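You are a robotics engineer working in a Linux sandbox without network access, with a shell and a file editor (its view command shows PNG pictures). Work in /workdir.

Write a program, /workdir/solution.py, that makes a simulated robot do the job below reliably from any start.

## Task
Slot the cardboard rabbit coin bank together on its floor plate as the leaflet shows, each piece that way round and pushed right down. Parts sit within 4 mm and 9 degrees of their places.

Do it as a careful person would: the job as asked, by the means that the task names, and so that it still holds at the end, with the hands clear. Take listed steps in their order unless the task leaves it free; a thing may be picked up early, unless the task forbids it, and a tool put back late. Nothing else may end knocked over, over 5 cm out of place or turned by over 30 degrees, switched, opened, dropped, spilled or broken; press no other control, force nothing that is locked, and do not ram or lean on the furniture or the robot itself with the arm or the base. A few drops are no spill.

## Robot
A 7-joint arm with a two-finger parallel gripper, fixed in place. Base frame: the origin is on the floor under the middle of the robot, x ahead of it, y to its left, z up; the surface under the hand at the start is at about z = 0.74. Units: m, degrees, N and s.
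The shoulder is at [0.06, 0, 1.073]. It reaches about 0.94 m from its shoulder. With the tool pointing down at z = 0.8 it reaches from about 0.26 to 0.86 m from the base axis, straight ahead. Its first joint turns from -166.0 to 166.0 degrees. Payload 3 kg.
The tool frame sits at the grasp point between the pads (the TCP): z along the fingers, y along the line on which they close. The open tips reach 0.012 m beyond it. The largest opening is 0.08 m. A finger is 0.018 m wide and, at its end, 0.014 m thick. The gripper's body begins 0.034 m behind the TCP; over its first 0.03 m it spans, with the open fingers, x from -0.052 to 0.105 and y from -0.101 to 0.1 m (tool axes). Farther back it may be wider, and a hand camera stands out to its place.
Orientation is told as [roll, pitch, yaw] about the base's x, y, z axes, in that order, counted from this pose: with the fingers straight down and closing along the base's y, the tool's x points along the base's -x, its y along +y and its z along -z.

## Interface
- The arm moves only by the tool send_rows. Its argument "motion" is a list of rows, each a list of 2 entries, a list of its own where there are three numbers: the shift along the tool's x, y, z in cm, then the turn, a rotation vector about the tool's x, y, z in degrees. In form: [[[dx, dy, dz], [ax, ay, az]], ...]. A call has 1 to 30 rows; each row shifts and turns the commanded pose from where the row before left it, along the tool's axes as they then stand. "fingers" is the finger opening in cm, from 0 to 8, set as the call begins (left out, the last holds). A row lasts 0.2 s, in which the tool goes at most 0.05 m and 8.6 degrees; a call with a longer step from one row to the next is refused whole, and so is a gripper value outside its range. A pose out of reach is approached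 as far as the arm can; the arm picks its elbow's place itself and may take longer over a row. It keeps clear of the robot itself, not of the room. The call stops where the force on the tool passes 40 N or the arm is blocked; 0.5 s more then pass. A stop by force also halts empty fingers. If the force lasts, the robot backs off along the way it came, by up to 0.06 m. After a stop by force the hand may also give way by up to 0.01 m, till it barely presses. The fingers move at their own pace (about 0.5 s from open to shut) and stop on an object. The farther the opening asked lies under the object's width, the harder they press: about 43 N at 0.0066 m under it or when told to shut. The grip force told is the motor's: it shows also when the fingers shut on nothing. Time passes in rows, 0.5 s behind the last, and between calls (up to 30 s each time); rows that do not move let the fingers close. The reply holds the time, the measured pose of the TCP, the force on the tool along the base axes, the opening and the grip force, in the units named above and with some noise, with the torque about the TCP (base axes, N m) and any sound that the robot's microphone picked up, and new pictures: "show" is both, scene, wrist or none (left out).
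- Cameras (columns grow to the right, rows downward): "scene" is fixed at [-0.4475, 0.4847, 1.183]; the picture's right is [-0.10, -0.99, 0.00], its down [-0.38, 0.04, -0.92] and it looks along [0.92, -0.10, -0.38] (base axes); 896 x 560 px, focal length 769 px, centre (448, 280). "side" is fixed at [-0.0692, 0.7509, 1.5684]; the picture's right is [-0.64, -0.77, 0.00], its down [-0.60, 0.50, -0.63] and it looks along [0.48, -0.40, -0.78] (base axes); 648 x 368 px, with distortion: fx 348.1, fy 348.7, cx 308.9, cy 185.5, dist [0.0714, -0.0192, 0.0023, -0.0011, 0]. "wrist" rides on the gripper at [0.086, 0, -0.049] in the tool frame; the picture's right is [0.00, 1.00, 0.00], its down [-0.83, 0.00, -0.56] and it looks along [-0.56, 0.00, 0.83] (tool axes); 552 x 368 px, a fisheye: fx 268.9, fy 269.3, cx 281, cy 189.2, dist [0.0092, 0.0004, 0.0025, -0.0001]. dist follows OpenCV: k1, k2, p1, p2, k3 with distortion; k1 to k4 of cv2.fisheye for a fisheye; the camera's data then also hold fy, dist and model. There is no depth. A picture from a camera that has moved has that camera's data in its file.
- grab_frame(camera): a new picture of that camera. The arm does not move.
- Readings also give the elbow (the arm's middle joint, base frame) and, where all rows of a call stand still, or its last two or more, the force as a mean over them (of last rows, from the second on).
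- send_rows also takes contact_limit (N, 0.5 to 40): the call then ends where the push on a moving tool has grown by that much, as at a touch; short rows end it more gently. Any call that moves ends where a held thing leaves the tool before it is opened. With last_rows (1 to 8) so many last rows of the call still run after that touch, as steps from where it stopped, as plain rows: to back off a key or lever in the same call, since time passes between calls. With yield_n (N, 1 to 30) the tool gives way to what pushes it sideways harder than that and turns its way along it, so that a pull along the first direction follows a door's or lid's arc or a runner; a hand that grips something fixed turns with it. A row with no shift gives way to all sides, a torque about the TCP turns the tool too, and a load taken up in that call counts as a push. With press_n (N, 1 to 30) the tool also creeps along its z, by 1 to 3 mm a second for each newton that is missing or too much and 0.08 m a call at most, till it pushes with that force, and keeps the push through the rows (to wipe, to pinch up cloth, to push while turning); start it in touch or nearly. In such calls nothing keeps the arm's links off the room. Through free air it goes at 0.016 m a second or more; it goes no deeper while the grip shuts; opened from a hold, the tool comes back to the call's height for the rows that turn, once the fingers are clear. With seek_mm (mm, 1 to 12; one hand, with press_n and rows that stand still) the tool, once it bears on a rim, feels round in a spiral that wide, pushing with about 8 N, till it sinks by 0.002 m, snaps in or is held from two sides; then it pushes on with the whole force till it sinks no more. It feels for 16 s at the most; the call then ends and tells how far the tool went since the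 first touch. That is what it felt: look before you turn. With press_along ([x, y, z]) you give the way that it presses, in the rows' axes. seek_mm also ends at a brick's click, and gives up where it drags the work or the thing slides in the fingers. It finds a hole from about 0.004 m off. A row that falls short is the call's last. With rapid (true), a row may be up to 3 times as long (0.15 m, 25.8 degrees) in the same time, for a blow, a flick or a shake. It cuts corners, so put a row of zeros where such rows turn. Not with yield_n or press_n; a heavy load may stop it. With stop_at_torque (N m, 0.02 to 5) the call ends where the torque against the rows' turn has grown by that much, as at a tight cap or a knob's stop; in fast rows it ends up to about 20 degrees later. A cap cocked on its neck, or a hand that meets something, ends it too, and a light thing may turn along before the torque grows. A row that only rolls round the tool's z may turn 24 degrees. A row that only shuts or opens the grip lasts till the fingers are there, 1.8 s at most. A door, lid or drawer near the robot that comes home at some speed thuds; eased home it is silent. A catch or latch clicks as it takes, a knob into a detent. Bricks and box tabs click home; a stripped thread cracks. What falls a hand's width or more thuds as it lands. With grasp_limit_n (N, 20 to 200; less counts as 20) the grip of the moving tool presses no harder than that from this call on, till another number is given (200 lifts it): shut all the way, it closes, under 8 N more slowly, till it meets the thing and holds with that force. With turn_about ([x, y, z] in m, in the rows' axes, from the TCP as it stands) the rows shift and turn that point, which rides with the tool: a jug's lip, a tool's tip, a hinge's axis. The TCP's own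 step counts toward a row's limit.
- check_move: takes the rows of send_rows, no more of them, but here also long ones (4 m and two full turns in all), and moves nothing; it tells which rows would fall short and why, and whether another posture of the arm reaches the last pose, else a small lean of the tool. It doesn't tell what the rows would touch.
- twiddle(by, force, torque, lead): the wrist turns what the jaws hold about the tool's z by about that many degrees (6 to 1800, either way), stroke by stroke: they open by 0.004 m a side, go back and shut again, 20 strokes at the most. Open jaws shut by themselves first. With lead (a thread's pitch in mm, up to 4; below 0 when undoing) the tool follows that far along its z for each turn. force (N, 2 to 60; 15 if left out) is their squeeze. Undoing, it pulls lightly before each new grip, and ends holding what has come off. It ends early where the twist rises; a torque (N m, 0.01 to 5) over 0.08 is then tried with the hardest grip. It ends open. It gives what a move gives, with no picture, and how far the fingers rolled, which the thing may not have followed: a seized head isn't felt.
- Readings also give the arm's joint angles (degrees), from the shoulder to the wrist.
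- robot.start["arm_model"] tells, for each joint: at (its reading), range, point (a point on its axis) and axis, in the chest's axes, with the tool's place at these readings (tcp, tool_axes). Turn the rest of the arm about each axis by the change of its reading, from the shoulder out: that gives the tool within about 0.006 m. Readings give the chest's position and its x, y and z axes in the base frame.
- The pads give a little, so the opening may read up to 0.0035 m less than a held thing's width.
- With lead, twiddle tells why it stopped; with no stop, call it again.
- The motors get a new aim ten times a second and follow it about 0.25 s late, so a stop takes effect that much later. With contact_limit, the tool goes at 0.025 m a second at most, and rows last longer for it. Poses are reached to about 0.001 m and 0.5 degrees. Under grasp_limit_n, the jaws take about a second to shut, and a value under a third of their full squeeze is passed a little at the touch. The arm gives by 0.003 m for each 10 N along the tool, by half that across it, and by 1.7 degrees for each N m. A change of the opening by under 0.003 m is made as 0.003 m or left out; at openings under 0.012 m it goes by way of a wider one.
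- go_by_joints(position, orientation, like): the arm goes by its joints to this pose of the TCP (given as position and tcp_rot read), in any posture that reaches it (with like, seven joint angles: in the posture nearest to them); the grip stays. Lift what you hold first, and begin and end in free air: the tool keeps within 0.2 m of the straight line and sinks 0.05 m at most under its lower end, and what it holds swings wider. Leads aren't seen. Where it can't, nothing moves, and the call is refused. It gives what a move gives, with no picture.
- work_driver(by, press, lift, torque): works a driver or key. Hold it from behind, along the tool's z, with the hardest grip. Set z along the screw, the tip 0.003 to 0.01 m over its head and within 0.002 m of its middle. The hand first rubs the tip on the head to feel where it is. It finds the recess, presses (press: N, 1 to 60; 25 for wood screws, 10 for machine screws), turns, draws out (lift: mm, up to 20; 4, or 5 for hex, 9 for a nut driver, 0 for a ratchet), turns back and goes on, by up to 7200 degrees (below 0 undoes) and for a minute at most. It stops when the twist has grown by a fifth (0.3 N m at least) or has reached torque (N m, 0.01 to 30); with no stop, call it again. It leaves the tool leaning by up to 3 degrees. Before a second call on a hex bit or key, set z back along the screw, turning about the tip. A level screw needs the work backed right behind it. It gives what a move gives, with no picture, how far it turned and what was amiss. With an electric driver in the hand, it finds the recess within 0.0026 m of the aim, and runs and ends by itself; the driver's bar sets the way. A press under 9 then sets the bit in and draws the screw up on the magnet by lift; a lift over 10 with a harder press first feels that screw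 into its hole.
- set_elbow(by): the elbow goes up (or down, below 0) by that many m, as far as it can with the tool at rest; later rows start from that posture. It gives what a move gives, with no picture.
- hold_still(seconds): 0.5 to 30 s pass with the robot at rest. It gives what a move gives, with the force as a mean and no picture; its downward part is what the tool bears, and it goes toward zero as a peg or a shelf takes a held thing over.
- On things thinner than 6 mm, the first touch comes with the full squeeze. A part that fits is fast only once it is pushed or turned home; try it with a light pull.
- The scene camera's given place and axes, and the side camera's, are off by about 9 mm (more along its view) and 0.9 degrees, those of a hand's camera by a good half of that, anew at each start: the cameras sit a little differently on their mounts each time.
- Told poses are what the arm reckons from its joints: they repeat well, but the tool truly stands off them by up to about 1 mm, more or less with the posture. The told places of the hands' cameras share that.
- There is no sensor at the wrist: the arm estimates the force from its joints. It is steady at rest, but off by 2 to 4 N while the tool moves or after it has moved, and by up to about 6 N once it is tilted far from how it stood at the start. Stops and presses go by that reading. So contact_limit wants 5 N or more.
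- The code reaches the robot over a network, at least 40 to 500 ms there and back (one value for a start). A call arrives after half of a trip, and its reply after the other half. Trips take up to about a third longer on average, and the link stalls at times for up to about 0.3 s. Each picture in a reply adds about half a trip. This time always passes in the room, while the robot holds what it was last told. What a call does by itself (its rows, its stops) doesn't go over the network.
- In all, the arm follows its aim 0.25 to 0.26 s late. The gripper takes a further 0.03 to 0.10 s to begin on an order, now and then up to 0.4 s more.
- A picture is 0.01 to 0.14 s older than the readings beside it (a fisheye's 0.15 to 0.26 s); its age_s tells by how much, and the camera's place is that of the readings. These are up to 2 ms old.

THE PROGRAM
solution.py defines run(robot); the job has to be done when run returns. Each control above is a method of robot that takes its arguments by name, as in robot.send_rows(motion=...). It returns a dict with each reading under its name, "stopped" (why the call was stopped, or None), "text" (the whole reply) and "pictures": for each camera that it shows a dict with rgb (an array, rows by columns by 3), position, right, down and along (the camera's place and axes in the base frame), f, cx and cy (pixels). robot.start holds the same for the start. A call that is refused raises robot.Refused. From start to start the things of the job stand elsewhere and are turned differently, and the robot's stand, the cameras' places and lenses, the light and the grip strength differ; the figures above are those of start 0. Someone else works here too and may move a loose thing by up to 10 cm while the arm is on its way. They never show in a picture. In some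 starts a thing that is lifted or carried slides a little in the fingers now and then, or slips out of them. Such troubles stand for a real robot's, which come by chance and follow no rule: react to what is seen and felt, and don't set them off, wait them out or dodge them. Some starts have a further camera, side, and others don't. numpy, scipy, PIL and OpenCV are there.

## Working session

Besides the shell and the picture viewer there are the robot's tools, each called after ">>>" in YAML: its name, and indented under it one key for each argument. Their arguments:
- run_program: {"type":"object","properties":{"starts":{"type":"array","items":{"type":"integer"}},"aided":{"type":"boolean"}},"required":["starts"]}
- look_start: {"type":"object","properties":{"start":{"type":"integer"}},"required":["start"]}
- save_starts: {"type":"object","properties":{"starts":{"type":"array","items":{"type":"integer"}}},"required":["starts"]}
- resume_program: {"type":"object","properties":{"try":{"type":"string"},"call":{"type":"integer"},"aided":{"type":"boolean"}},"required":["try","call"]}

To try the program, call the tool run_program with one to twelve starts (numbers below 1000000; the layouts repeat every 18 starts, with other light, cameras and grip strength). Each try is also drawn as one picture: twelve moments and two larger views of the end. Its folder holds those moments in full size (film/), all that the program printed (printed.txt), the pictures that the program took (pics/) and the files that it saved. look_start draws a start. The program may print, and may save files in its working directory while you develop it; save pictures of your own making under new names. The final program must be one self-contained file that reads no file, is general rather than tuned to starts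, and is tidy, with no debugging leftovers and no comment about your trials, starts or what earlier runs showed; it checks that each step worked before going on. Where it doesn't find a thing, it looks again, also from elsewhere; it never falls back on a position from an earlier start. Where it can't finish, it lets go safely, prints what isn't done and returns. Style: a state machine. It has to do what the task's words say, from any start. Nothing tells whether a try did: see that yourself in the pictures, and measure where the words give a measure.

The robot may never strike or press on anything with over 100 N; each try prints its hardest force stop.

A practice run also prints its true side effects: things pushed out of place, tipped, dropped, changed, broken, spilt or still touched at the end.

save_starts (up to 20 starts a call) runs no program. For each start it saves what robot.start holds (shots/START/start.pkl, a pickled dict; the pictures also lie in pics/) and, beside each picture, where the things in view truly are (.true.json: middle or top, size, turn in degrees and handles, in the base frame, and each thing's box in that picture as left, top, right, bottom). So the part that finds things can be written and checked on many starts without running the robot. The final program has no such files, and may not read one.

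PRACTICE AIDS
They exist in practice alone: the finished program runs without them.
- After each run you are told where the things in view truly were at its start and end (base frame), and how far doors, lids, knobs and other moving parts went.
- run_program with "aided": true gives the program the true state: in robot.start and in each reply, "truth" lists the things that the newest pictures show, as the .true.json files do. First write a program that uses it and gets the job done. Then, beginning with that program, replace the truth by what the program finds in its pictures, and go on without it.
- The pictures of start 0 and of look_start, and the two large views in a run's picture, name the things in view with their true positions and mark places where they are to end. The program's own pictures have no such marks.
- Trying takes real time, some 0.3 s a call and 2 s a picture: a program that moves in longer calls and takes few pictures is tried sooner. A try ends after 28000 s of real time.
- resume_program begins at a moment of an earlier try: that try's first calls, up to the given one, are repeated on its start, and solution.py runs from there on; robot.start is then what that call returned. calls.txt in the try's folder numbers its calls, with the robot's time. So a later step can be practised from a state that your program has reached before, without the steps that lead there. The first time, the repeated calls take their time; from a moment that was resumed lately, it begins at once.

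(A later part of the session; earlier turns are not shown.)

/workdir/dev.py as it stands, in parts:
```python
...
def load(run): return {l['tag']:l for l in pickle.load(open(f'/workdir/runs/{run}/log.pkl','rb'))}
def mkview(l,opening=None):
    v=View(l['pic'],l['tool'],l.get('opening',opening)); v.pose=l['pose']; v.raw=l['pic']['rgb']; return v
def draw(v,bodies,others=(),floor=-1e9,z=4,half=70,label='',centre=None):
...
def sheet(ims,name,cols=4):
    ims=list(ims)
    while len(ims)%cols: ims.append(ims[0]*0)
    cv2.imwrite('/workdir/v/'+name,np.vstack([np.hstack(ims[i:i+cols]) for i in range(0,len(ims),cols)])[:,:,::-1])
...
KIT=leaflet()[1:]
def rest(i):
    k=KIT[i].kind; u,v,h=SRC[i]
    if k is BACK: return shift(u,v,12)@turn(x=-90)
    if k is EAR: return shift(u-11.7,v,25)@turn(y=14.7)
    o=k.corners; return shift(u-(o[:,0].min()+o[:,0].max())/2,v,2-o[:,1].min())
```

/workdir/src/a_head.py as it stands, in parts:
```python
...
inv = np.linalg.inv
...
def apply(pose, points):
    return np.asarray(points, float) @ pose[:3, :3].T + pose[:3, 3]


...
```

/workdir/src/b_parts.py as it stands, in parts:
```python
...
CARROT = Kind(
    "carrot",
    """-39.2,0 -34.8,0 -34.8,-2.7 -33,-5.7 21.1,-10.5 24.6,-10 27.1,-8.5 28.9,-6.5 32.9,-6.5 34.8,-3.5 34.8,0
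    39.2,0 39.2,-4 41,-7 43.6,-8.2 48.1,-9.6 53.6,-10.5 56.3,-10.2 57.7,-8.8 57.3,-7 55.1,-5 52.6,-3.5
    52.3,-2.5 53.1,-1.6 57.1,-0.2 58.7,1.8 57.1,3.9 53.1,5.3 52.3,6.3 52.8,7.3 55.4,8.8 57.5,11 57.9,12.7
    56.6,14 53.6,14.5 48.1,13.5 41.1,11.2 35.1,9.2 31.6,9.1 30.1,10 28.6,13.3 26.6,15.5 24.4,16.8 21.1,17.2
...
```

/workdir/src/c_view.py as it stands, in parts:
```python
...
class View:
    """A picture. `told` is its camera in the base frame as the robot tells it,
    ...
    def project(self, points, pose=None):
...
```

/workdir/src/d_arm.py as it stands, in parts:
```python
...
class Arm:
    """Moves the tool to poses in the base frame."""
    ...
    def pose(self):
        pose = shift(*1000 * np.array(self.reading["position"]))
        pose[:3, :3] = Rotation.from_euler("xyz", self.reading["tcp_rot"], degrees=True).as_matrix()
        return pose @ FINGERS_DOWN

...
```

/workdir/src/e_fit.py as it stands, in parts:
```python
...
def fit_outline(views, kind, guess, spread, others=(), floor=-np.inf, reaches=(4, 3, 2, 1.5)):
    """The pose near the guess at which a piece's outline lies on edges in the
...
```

```bash
cd /workdir && python - <<'E'
from dev import *
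ims=[]
for r,tag,i in (('010_start5','10 inspect0',10),('010_start10','10 inspect0',10),('010_start3','10 inspect0',10),('010_start3','13 inspect0',13),('010_start3','4 inspect0',4),('010_start3','4 grasp0',4)):
    l=load(r)[tag]; v=mkview(l); k=KIT[i].kind; P=l['poses'][i+1]
    P,q=fit_outline([v],k,P,(2,.3,.15,.3,1,.3) if i!=4 else (2,.15,2,.3,3,.3),floor=14 if i!=4 else 0)
    half=100 if i in(10,4) else 66
    ims.append(cv2.resize(draw(v,[(k,P)],floor=12 if i!=4 else 0,z=3 if half==100 else 5,half=half,label='%s %.2f'%(r,q)),(600,600)))
sheet(ims,'a.png',3)
E
```

```text
(no output)
```

View /workdir/v/a.png

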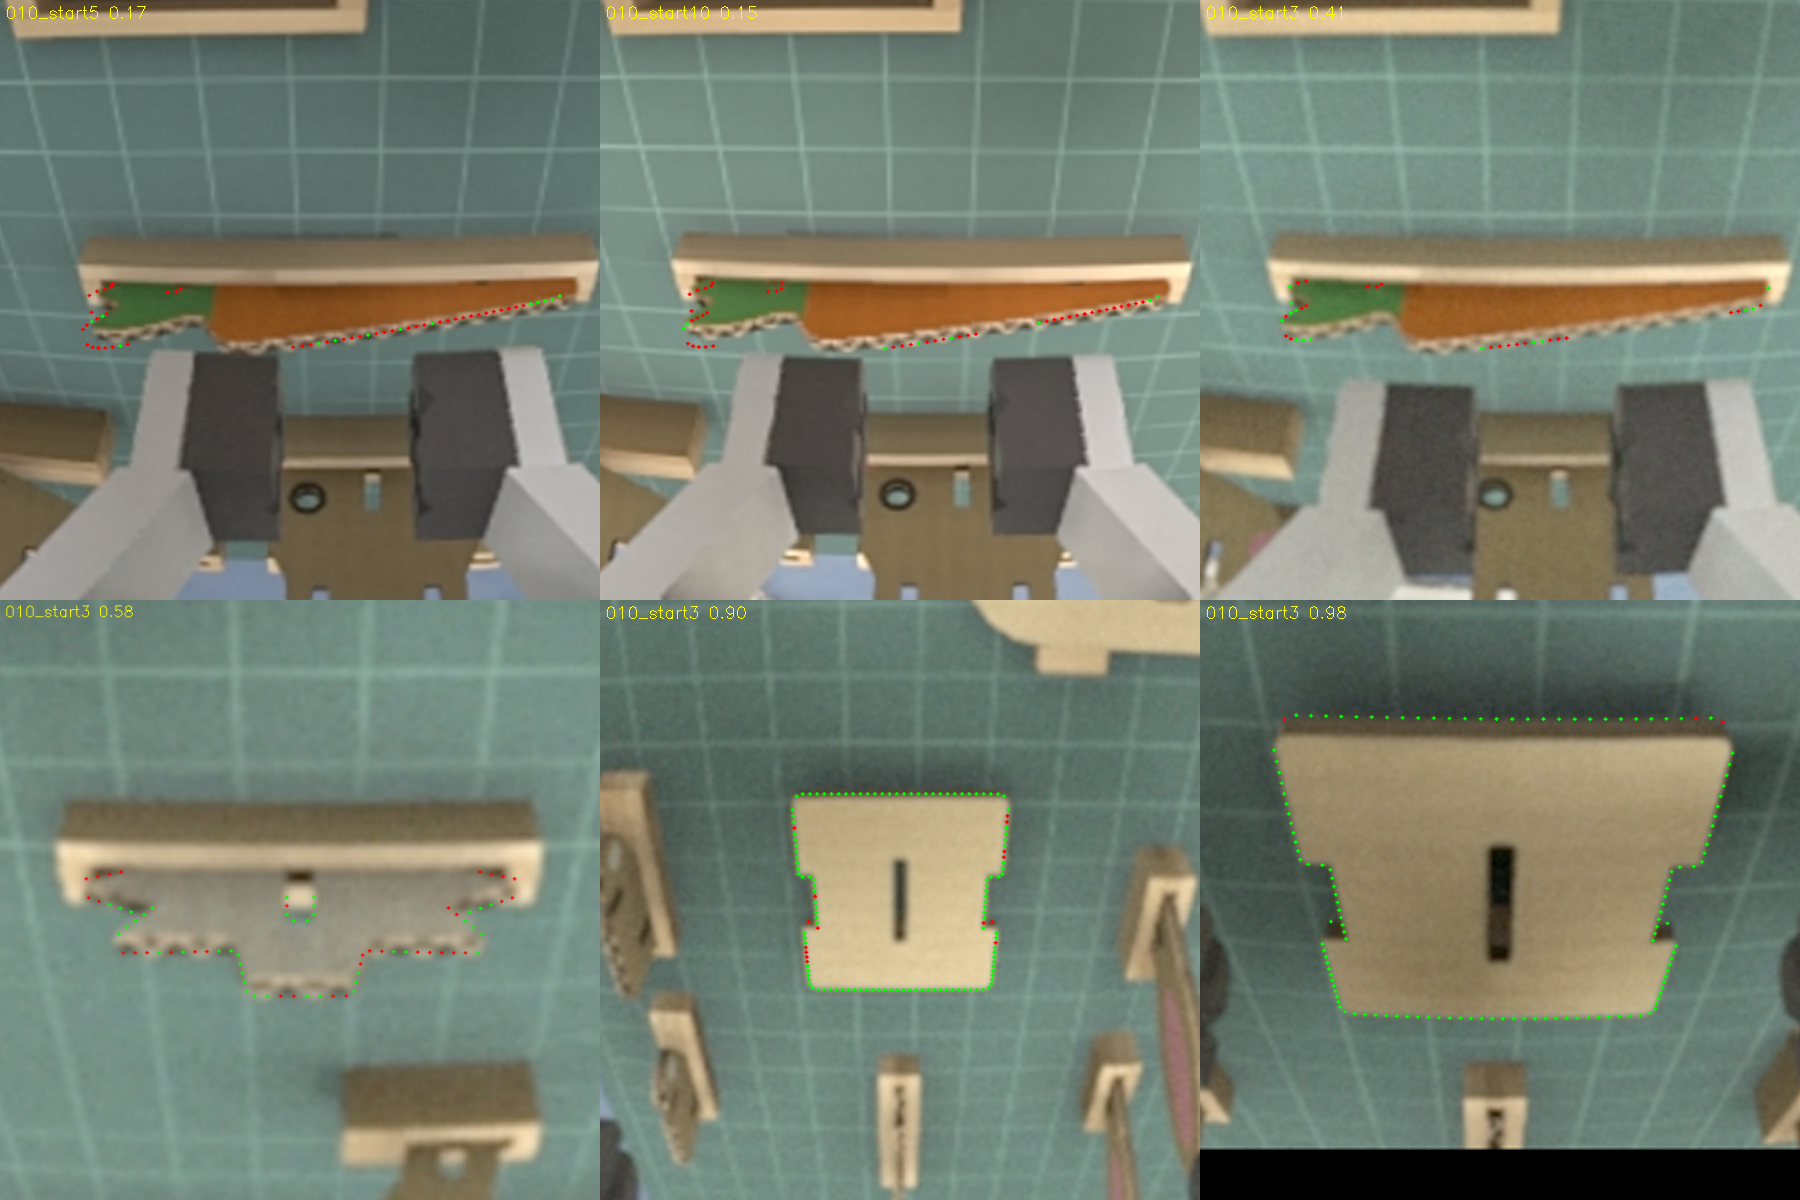

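```bash
cd /workdir && cat >> dev.py <<'E'
def rect(v,kind,pose,S=5,xr=(-70,70),zr=(-20,26),label='',dots=True):
    eye=apply(inv(pose),v.pose[:3,3]); y=np.sign(eye[1])*2
    xs=np.arange(*xr,1/S); zs=np.arange(zr[1],zr[0],-1/S)
    P=np.stack(np.broadcast_arrays(xs[None],y,zs[:,None]),-1)
    px=v.project(apply(pose,P)).astype(np.float32)
    im=cv2.remap(v.raw,px,None,cv2.INTER_CUBIC); im=(255*(im/255.)**0.7).astype(np.uint8)
    if dots:
        for x,_,z in kind.rim: cv2.circle(im,(int((x-xr[0])*S*16),int((zr[1]-z)*S*16)),16,(0,0,255),-1,cv2.LINE_AA,4)
    cv2.putText(im,label,(4,14),0,0.45,(255,255,0),1); return im
E
python - <<'E'
from dev import *
ims=[]
for r in ('010_start5','010_start10','010_start3','010_start12'):
    L=load(r); l=L['10 inspect0']; print(r,[(t['tilt'],t['size'],t['centre']) for t in l['truth'] if 'carrot' in t['name']])
    ims.append(rect(mkview(l),CARROT,rest(10),6,label=r+' inspect'))
    for tag in [t for t in L if t.startswith(('10 verify0','7 inspect0'))]:
        ims.append(rect(mkview(L[tag]),CARROT,rest(10) if tag[0]=='7' else KIT[10].seat,6,label=tag))
sheet(ims,'a.png',2)
E
```

```text
010_start5 [(0, [0.12, 0.004, 0.028], [0.188, 0.672, 0.763])]
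010_start10 [(0, [0.12, 0.004, 0.028], [0.185, 0.597, 0.763])]
010_start3 [(0, [0.12, 0.004, 0.028], [0.15, 0.561, 0.763])]
010_start12 [(0, [0.12, 0.004, 0.028], [0.221, 0.561, 0.763])]
```

View /workdir/v/a.png

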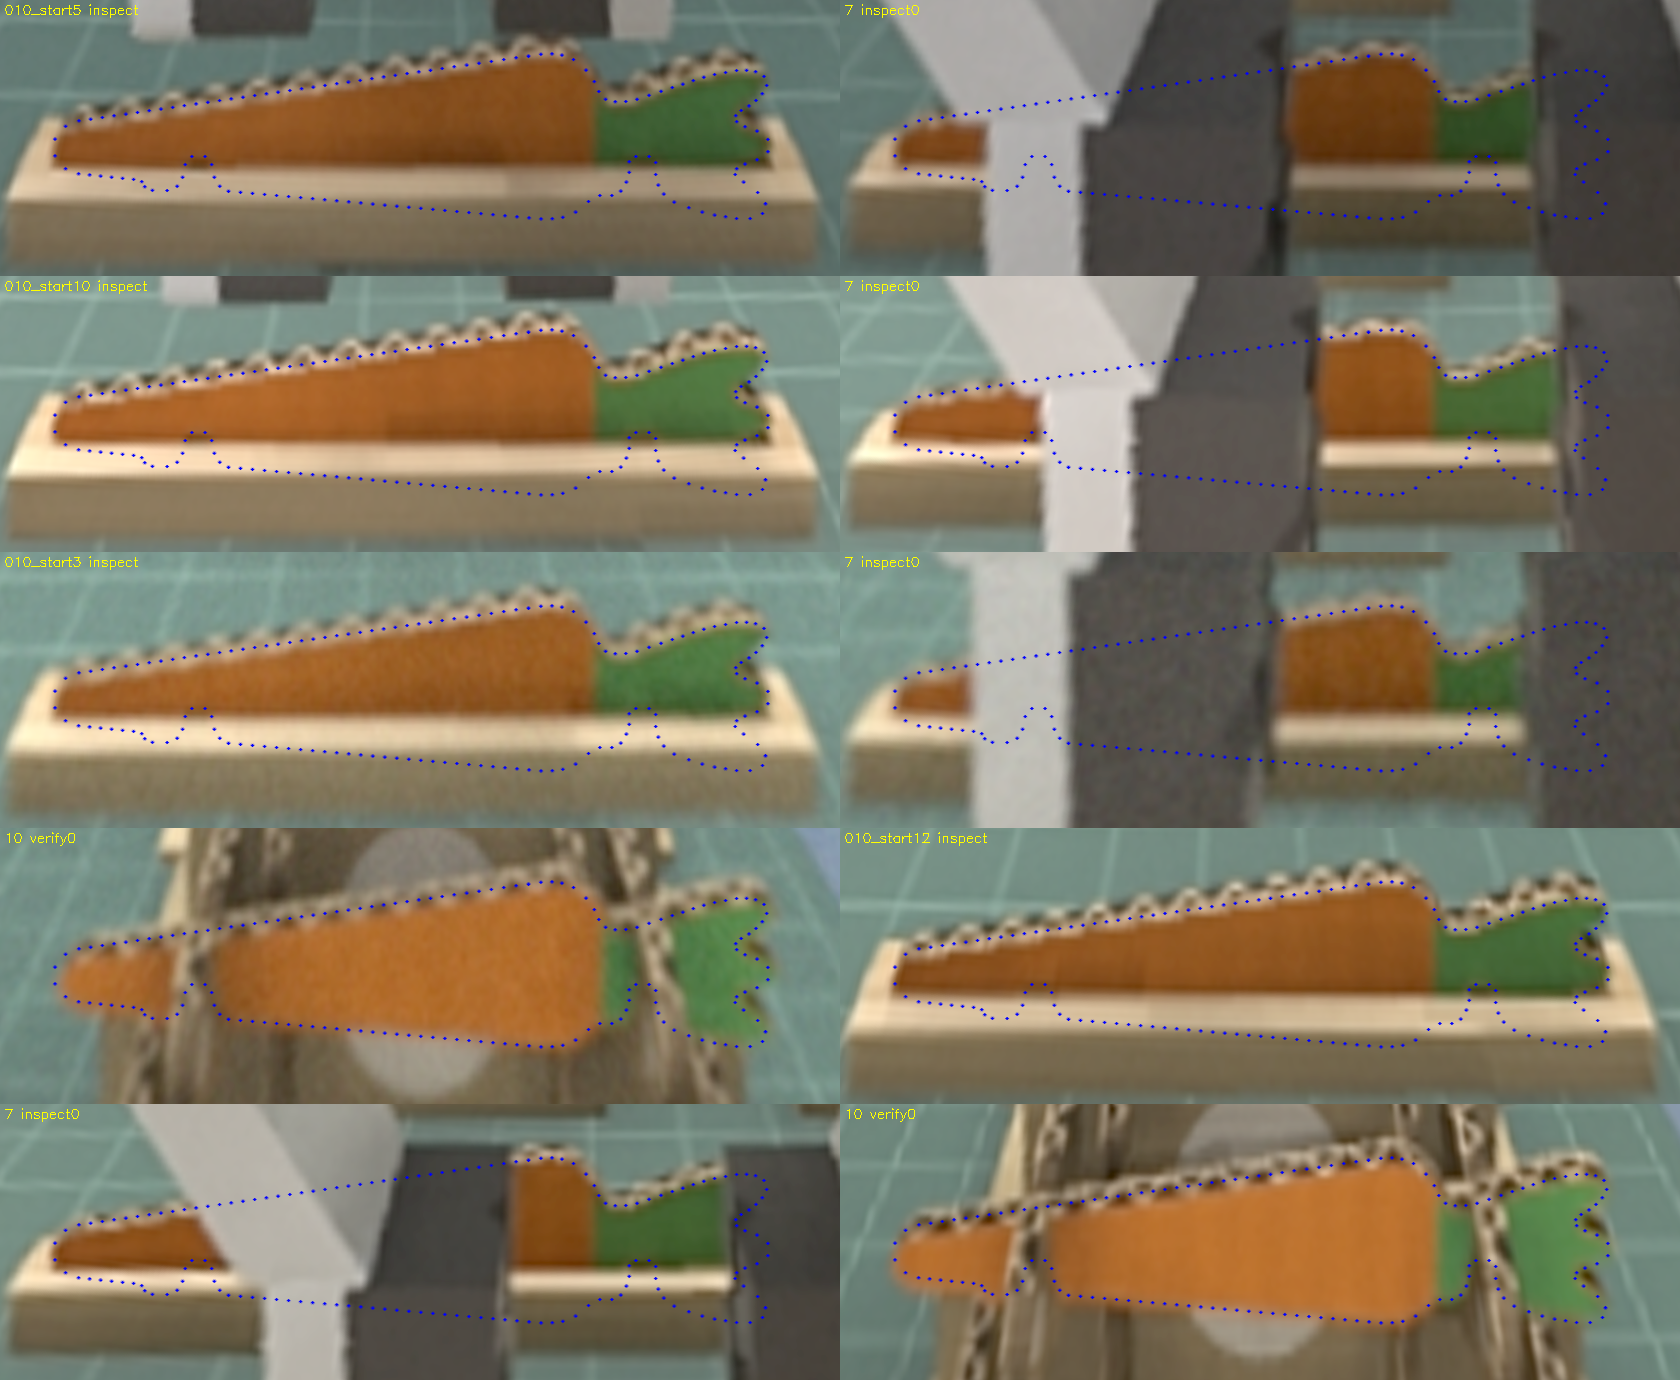

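```bash
cd /workdir && python - <<'E'
from dev import *
ims=[]
for r,tag in (('010_start3','8 shown0'),('010_start12','8 shown0'),('010_start16','8 shown0')):
    l=load(r)[tag]; v=View(l['scene']); v.pose=v.told; v.raw=l['scene']['rgb']; T=l['tool']
    eye=apply(inv(T),v.pose[:3,3]); print(eye)
    S=2; xs=np.arange(-150,150,1/S); zs=np.arange(-330,60,1/S)
    P=np.stack(np.broadcast_arrays(xs[None],0,zs[:,None]),-1)
    im=cv2.remap(v.raw,v.project(apply(T,P)).astype(np.float32),None,cv2.INTER_CUBIC)
    for x in range(-150,151,50): cv2.line(im,((x+150)*S,0),((x+150)*S,780),(255,0,0),1)
    for z in range(-300,60,50): cv2.line(im,(0,(z+330)*S),(600,(z+330)*S),(255,0,0),1)
    ims.append(im)
sheet(ims,'a.png',3)
ims=[]
for n in (2,6,10,3,15,16):
    S0=pickle.load(open(f'shots/{n}/start.pkl','rb'))
    class R: start=S0
    T=Arm(R).pose; v=View(S0['pictures']['scene']); v.pose=v.told; eye=apply(inv(T),v.pose[:3,3]); print(eye)
    S=2; xs=np.arange(-150,150,1/S); zs=np.arange(-160,40,1/S)
    P=np.stack(np.broadcast_arrays(*((0,xs[None]) if abs(eye[0])>abs(eye[1]) else (xs[None],0)),zs[:,None]),-1)
    im=cv2.remap(S0['pictures']['scene']['rgb'],v.project(apply(T,P)).astype(np.float32),None,cv2.INTER_CUBIC)
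    for x in range(-150,151,50): cv2.line(im,((x+150)*S,0),((x+150)*S,780),(255,0,0),1)
    for z in range(-150,60,50): cv2.line(im,(0,(z+160)*S),(600,(z+160)*S),(255,0,0),1)
    ims.append(im)
sheet(ims,'b.png',3)
E
```

```text
[  20.73 -715.26 -401.77]
[  23.03  756.76 -379.64]
[  17.31 -685.47 -465.01]
[560.67 485.9  -69.47]
[731.5 408.  -62.8]
[925.3 297.1 -55.1]
[-329.9  -997.38 -183.54]
[ -44.3 -613.6  -50.2]
[-287.8 -805.3 -210.6]
```

View /workdir/v/a.png

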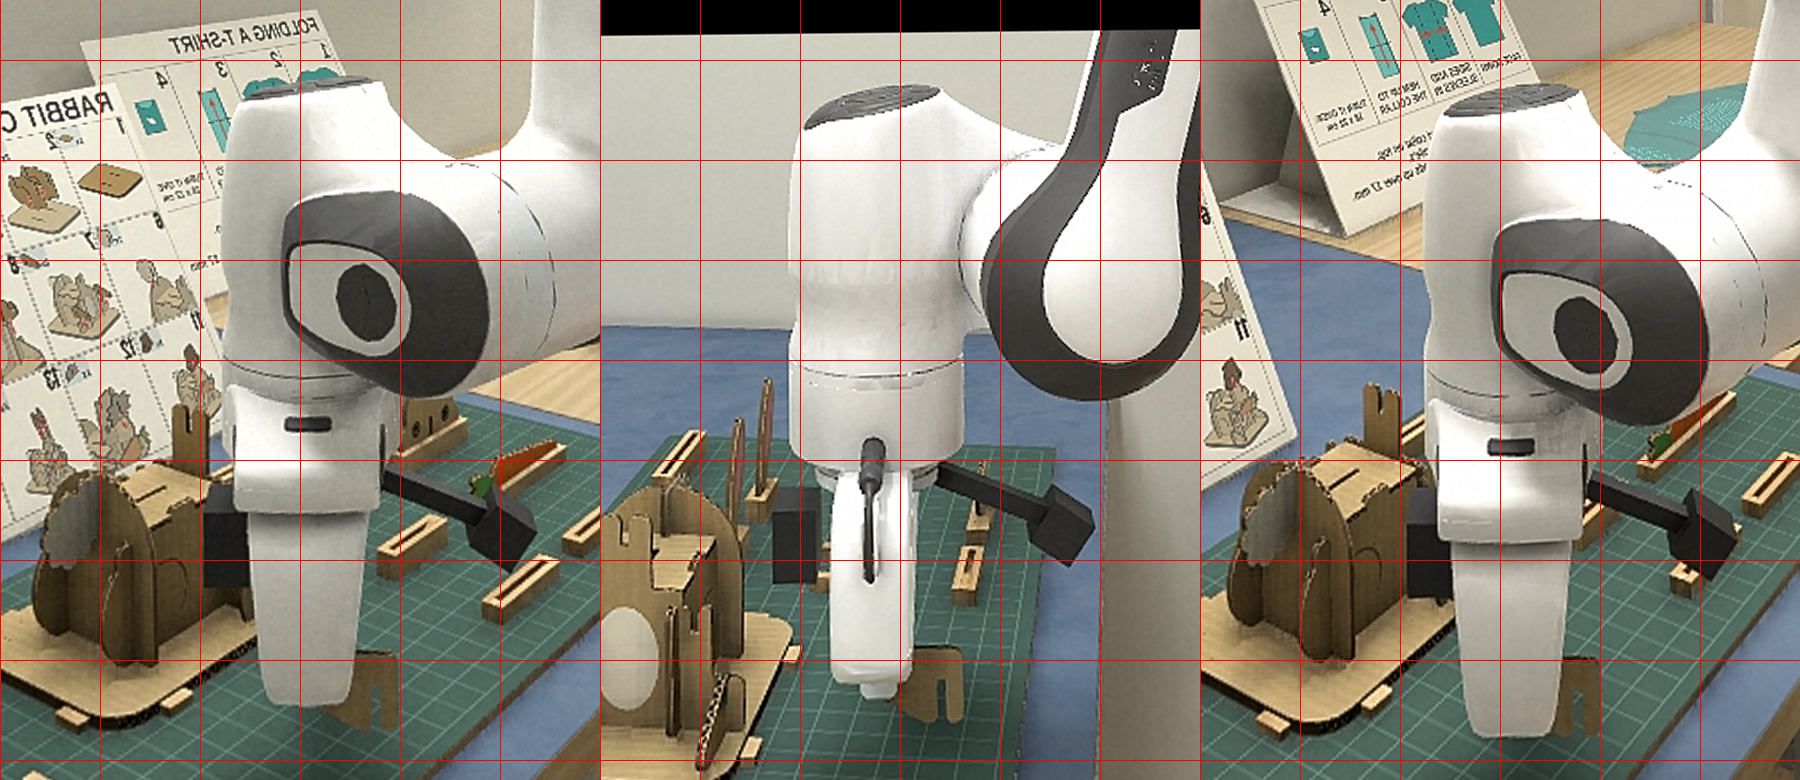

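View /workdir/v/b.png

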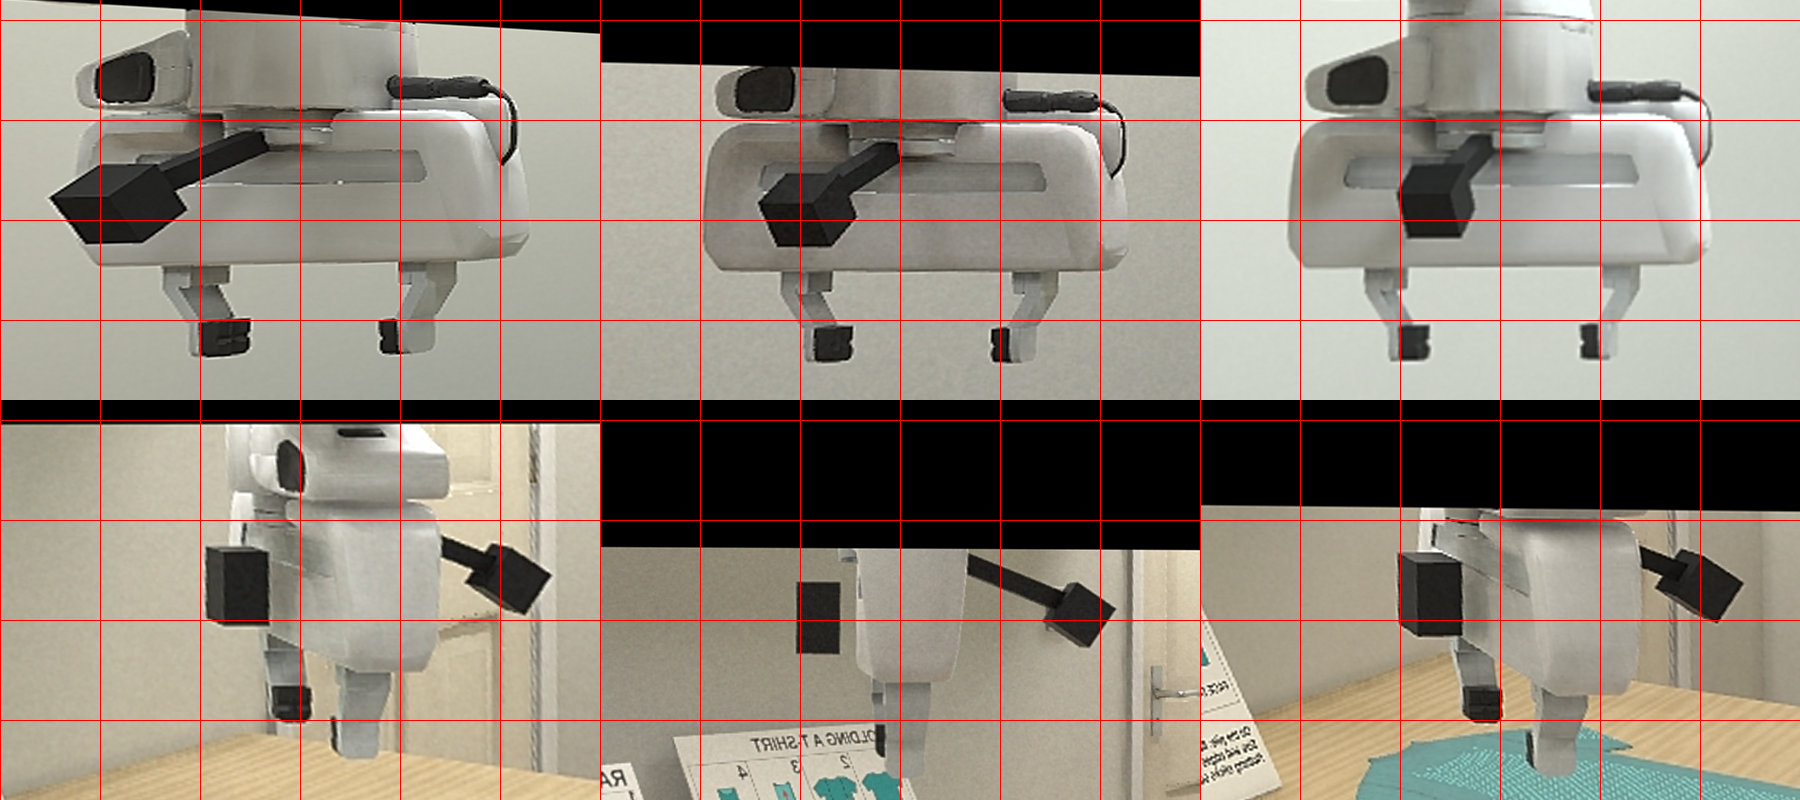

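```bash
cd /workdir && cat build_dev.sh && wc -l src/*.py && cat src/a_head.py src/b_parts.py
```

```text
cat src/a_head.py src/b_parts.py src/c_view.py src/d_arm.py src/e_fit.py src/f_find.py src/g_job.py src/x_dev.py > solution.py && python -c "import solution"
   68 src/a_head.py
  162 src/b_parts.py
  187 src/c_view.py
  103 src/d_arm.py
   74 src/e_fit.py
   44 src/f_find.py
  393 src/g_job.py
   67 src/x_dev.py
   98 src/x_exp1.py
   57 src/x_exp2.py
   37 src/x_exp3.py
 1290 total
"""Slots the cardboard rabbit coin bank together on its floor plate.

Lengths are in mm and angles in degrees. Poses are 4x4 matrices. The board
frame has its origin on the gridded board under the middle of the floor plate,
x along the board (the rabbit looks toward -x), y away from the robot, z up.
A piece's own frame has its outline in the x-z plane.
"""
from contextlib import suppress
from copy import copy
from dataclasses import dataclass
from itertools import product

import cv2
import numpy as np
from scipy.spatial.transform import Rotation

inv = np.linalg.inv
norm = np.linalg.norm


# ---------------------------------------------------------------- poses

def shift(x=0.0, y=0.0, z=0.0):
    pose = np.eye(4)
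    pose[:3, 3] = x, y, z
    return pose


def turn(x=0.0, y=0.0, z=0.0):
    pose = np.eye(4)
    pose[:3, :3] = Rotation.from_rotvec([x, y, z], degrees=True).as_matrix()
    return pose


def twist(six):
    """The pose of a shift and a rotation vector."""
    return shift(*six[:3]) @ turn(*six[3:6])


def untwist(pose):
    return np.r_[pose[:3, 3], Rotation.from_matrix(pose[:3, :3]).as_rotvec(degrees=True)]


def apply(pose, points):
    return np.asarray(points, float) @ pose[:3, :3].T + pose[:3, 3]


def gap(a, b):
    """How far two poses lie apart: a length and an angle."""
    six = untwist(inv(a) @ b)
    return norm(six[:3]), norm(six[3:])


def unit(vectors):
    return vectors / np.maximum(norm(vectors, axis=-1, keepdims=True), 1e-9)


def solve(misfit, start, spread, scale=np.inf, rounds=5):
    """Robust least squares. Each unknown is drawn toward 0 as far as its `spread` is small."""
    x = np.array(start, float)
    for _ in range(rounds):
        off = misfit(x)
        slope = np.stack([(misfit(x + step) - off) / 1e-3 for step in 1e-3 * np.eye(len(x))], 1)
        weighted = slope.T / (1 + (off / scale) ** 2)
        pull = 1 / np.square(spread, dtype=float) * np.ones(len(x))
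        x -= np.linalg.solve(weighted @ slope + np.diag(pull), weighted @ off + pull * x)
    return x


# ---------------------------------------------------------------- the kit

CARD = 4.0
PLATE_HALF = (88, 65)
PLATE_TOP = 8.0
RASTER, RASTER_REACH = 0.5, 130


def by_faces(x, z, lean=0, heading=0):
    """A grip across the card. The heading tells on which side the hand's camera is."""
    return shift(x, 0, z) @ turn(y=lean) @ turn(z=heading) @ turn(x=180)


class Kind:
    """A shape of the kit. `span` is the width between the fingers, `entry` the
    height over its seat from which a piece may touch others on its way down.
    `way` leads to there, as shifts and turns from the seat along the board's axes."""

    def __init__(self, name, outline, mirrored=False, grips=(), span=CARD, entry=0.0, way=None, drop=0.0):
        self.name, self.grips, self.span, self.entry, self.drop = name, grips, span, entry, drop
        self.way = way or [(0, 0, entry + 10, 0, 0, 0)]
        corners = np.array([pair.split(",") for pair in outline.split()], float)
        self.corners = np.vstack([corners, corners[::-1] * (-1, 1)]) if mirrored else corners
        self.mirrored = mirrored
        self.raster = np.zeros((int(2 * RASTER_REACH / RASTER),) * 2, np.uint8)
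        cv2.fillPoly(self.raster, [np.int32(16 * (self.corners + RASTER_REACH) / RASTER)], 1, shift=4)
        points, tangents = [], []
        for a, b in zip(self.corners, np.roll(self.corners, -1, 0)):
            count = round(norm(b - a) / 2)
            points += [a + (b - a) * (k + 0.5) / count for k in range(count)]
            tangents += [unit(b - a)] * count
        self.rim = np.insert(points, 1, 0, axis=1)
        self.along = np.insert(tangents, 1, 0, axis=1)
        self.outward = np.cross((0, 1, 0), self.along)

    def covers(self, points):
        """Whether points of the piece's plane lie within its outline."""
        cells = np.clip(np.rint((points[..., ::2] + RASTER_REACH) / RASTER), 0, len(self.raster) - 1).astype(int)
        return self.raster[cells[..., 1], cells[..., 0]] > 0


PLATE = Kind("floor plate", "64,-65 73,-63.2 81,-58 86.2,-50 88,-41 88,41 86.2,50 81,58 73,63.2 64,65", True)
FLANK = Kind(
    "flank",
    """-47,0 -20,0 -20,-5 -17.5,-7.5 17.5,-7.5 20,-5 20,0 45,0 48.3,0.5 51,2 56.5,7.5 60.5,14 63,21 64,29
    62.9,37 60.3,44 56.3,50.3 52.6,54 52,55.5 52,59 51,62.5 48.8,65 45.5,66 42,66 40.2,63 40.2,33 35.8,33
    35.8,63 34,66 10,66 10,70.5 8,73 -8,73 -10,70.5 -10,66 -34,66 -35.8,63 -35.8,33 -40.2,33 -40.2,63
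    -42,66 -45,66 -48.5,65 -51,62.5 -52,59 -52,5 -51.3,2.5 -49.5,0.7""",
    grips=[by_faces(0, 68), by_faces(10, 64, 20), by_faces(22, 64, 40)], entry=7.5)
CHEST = Kind(
    "chest",
    """23,0 24.8,3 24.8,33 29.2,33 29.2,3 31,0 59,0 62,1.5 63,4 63,24 62,26.5 59,28 56,28 54.2,25 54.2,14
    49.8,14 49.8,25 48,28 46,28 46,60 44.5,63 41,64 39.2,61 39.2,51 34.8,51 34.8,61 33,64 31,64 31,68 27,72
    14,72 14,106 12.5,109 10,110 4,110 2.2,107 2.2,95""",
    True, [by_faces(0, 104)], entry=66)
RUMP = Kind(
    "rump",
    """23,0 24.8,3 24.8,33 29.2,33 29.2,3 31,0 39,0 42,1.5 43,4 43,52 42,63 39.3,71.5 35.3,79 29.5,85.7
    22.5,90.7 14.5,94 4,96 2.2,93 2.2,85.3""",
    True, [by_faces(0, 92), by_faces(0, 92, -20), by_faces(-10, 90, -40)], entry=66)
BACK = Kind(
    "back",
    "10.2,-24.8 10.2,-29 34,-29 35.5,-27.5 35.5,27.5 34,29 10.2,29 10.2,24.8",
    True, [turn(x=90) @ shift(-22, 0, 10) @ turn(z=180) @ turn(x=180)], span=58,
    way=[(0, 0, 58, 0, 20, 0), (0, 0, 22, 0, 20, 0), (0, -1.5, 20, 0, 0, 0), (0, -1.5, 16, -7, 0, 0),
         (0, -1.5, 6, -7, 0, 0), (0, 0.8, 6, -7, 0, 0), (0, 0.8, 3, 0, 0, 0)])
TAIL = Kind(
    "tail",
    """-2.2,0 2.2,0 2.2,-19.8 4,-23 7.1,-22.9 8.4,-23.6 9.2,-26.1 11.1,-28.5 13.9,-29.7 16.1,-29.7 18.7,-28.5
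    21.1,-30.3 24.9,-31.5 27.7,-30.8 29.7,-28.8 30.6,-26.1 33.9,-26.3 36.9,-25.1 38.9,-22.5 39.4,-19.8
    38.7,-16.8 41.1,-15.1 42.7,-11.3 41.4,-7.1 38.7,-4.9 39.4,-2.3 38.9,0.9 36.9,3.5 33.9,4.7 30.6,4.4
    29.6,7.2 27.4,9.2 24.9,9.7 22.1,9.1 19.4,7.5 15.2,7.5 14.6,9.2 13.6,11.2 11.7,12 -8.1,12 -10.1,11.2
    -11,9.2 -11,-11.5 -10.1,-13.6 -8.1,-14.5 -4,-14.5 -2.2,-11.5""",
    grips=[by_faces(26, 10, 30, 180)], entry=34)
FOOT = Kind(
    "foot",
    """-2.2,0 2.2,0 2.2,-11 4,-14 10.2,-14 12.5,-6.7 13.9,-0.2 13.7,3.8 12.2,7.3 9.5,10.5 6.2,12.5 2,13.8
    -2,13.8 -7,12.3 -13.5,10 -41,0.1 -44,-1.9 -45.8,-4.7 -45.7,-7.7 -43.8,-10.5 -40.5,-12.5 -36,-13.6
    -31,-14 -4,-14 -2.2,-11""",
    grips=[by_faces(-21, 12.5, -30)], entry=28)
PAW = Kind(
    "paw",
    """-2.2,0 2.2,0 2.2,-19 4,-22 7,-21.9 9.3,-20.9 10.6,-19.2 11,-17.2 11,10.3 10.3,12.8 8.8,14.3 6.5,15
    -20,15.6 -21.8,12.6 -21.8,2.8 -26.2,2.8 -26.2,12.6 -28,15.7 -30.5,15.8 -34.5,14.8 -37.7,12.6 -40,9
    -41,4.8 -40.8,0.8 -39.5,-2.7 -37,-5.7 -9.5,-21.3 -7,-21.9 -4,-22 -2.2,-19""",
    grips=[by_faces(-30, 10)], entry=35)
CARROT = Kind(
    "carrot",
    """-39.2,0 -34.8,0 -34.8,-2.7 -33,-5.7 21.1,-10.5 24.6,-10 27.1,-8.5 28.9,-6.5 32.9,-6.5 34.8,-3.5 34.8,0
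    39.2,0 39.2,-4 41,-7 43.6,-8.2 48.1,-9.6 53.6,-10.5 56.3,-10.2 57.7,-8.8 57.3,-7 55.1,-5 52.6,-3.5
    52.3,-2.5 53.1,-1.6 57.1,-0.2 58.7,1.8 57.1,3.9 53.1,5.3 52.3,6.3 52.8,7.3 55.4,8.8 57.5,11 57.9,12.7
    56.6,14 53.6,14.5 48.1,13.5 41.1,11.2 35.1,9.2 31.6,9.1 30.1,10 28.6,13.3 26.6,15.5 24.4,16.8 21.1,17.2
    4.6,14.8 -57.9,5.8 -60.4,4.3 -61.4,1.5 -60.4,-1.3 -57.9,-2.8 -46.9,-3.9 -46,-4.5 -45.9,-5.6 -41,-5.7
    -39.2,-2.7""",
    grips=[by_faces(22, 21, 20, 180), by_faces(22, 21, 20)], entry=20, drop=5)
MUZZLE = Kind(
    "muzzle",
    """-2.2,0 2.2,0 2.2,-21.6 4,-24.6 12,-24.6 12,-20.1 13.4,-19.8 14.2,-19.1 18.7,-3.9 20.7,3.1 21.9,11.6
    21.5,16.6 20.5,22.1 18.7,25.6 15.9,29.3 12.4,32.1 9.2,34.1 4.9,36.4 -0.1,37.8 -5.1,38.1 -10,37.1
    -11.8,34.1 -11.8,16.8 -16.2,16.8 -16.2,32.4 -17.9,35.1 -24.1,33.3 -34.1,29.3 -35.9,28.4 -37.8,25.8
    -37.8,9.9 -42.2,9.9 -42.2,22.6 -43.8,25.4 -48.1,24 -52.6,21.8 -55.9,18.8 -58.3,15.1 -59.5,11.1 -59.8,7.1
    -59.3,3.6 -57.9,-0.1 -55.6,-3.4 -52.1,-6.1 -48.1,-8 -31.1,-13.9 -19.6,-18.8 -15.1,-19.1 -13.8,-19.4
    -12.9,-21.4 -12.9,-35.9 -12.4,-37.6 -11.3,-38.7 -9.6,-39 -4,-39 -2.2,-35.9""",
    grips=[by_faces(0, 35)], entry=54)
FACE = Kind(
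    "face",
    """2.2,0 2.2,-26.4 4,-29.4 8.2,-29.3 16.2,-28.3 23.2,-26.4 30.2,-23.9 35.2,-20.7 38.2,-16.7 39.6,-13.2
    39.9,-10.7 39.2,-7.2 37.7,-4.7 34.2,-1.7 32.2,-0.2 31.7,1.3 31.7,6.3 31.2,11.3 30.2,14.8 28.2,18.8
    25.9,22.8 25.9,32.3 25.2,34.8 23.7,36.7 21.7,37.6 20,37.8 18.2,34.8 18.2,25.7 13.8,25.7 13.8,34.8 12,37.8""",
    True, [by_faces(0, 38)], entry=50)
WHISKERS = Kind(
    "whiskers",
    "2.2,0 2.2,-15 4,-18 12,-18 29,-20 23,-12 36,-8 23,-3 29,4 10,3 8,12",
    True, [shift(0, 0, 9) @ turn(z=-90) @ turn(x=180)], span=58, entry=37)
EAR = Kind(
    "ear",
    """-2.2,0 2.2,0 2.2,-19 4,-22 7.1,-22 9,-21.4 10,-19.4 10,4.4 13.8,11.2 17.2,20.6 19.4,30.6 20.2,40.6
    19.9,49.4 18.8,56.2 17.2,61.2 14.9,65.6 12.1,68.1 9.1,69 5.9,68.1 2.5,65.6 -0.9,61.2 -3.8,55.6 -6.9,48.1
    -9.4,38.8 -10.5,29.4 -10.6,21.9 -10,10.6 -10,-19.1 -9.1,-21.2 -7.1,-22 -4,-22 -2.2,-19""",
    grips=[by_faces(7, 58)], entry=34)

FLAT = turn(x=-90)


@dataclass(eq=False)
class Piece:
    """`seat` is where it belongs, `pose` where it was last seen; it slots into the pieces named in `into`."""
    name: str
    kind: Kind
    seat: np.ndarray
    into: tuple = ()
    pose: np.ndarray = None
    seated: bool = False


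def leaflet():
    """The floor plate and the pieces in the order of the leaflet's steps."""
    def at(x, y, z, yaw=0):
        return shift(x, y, PLATE_TOP + z) @ turn(z=yaw)

    flanks = ("far flank", "near flank")
    return [
        Piece("floor plate", PLATE, at(0, 0, -CARD / 2) @ FLAT, pose=at(0, 0, -CARD / 2) @ FLAT, seated=True),
        Piece("far flank", FLANK, at(0, 27, 0), ("floor plate",)),
        Piece("near flank", FLANK, at(0, -27, 0), ("floor plate",)),
        Piece("chest", CHEST, at(-38, 0, 0, -90), flanks),
        Piece("rump", RUMP, at(38, 0, 0, -90), flanks),
        Piece("back", BACK, at(0, 0, 68, 180) @ FLAT, flanks),
        Piece("tail", TAIL, at(38, 0, 85.3), ("rump",)),
        Piece("far foot", FOOT, at(-38, 52, 14), ("chest",)),
        Piece("near foot", FOOT, at(-38, -52, 14), ("chest",)),
        Piece("far paw", PAW, at(-38, 37, 51), ("chest",)),
        Piece("near paw", PAW, at(-38, -37, 51), ("chest",)),
        Piece("carrot", CARROT, at(-62, 0, 53.8, 90), ("far paw", "near paw")),
        Piece("muzzle", MUZZLE, at(-38, 0, 95), ("chest",)),
        Piece("face", FACE, at(-52, 0, 111.8, -90), ("muzzle",)),
        Piece("whiskers", WHISKERS, at(-78, 0, 104.9, -90), ("muzzle",)),
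        Piece("far ear", EAR, at(-52, 16, 137.5), ("face",)),
        Piece("near ear", EAR, at(-52, -16, 137.5), ("face",)),
    ]
```

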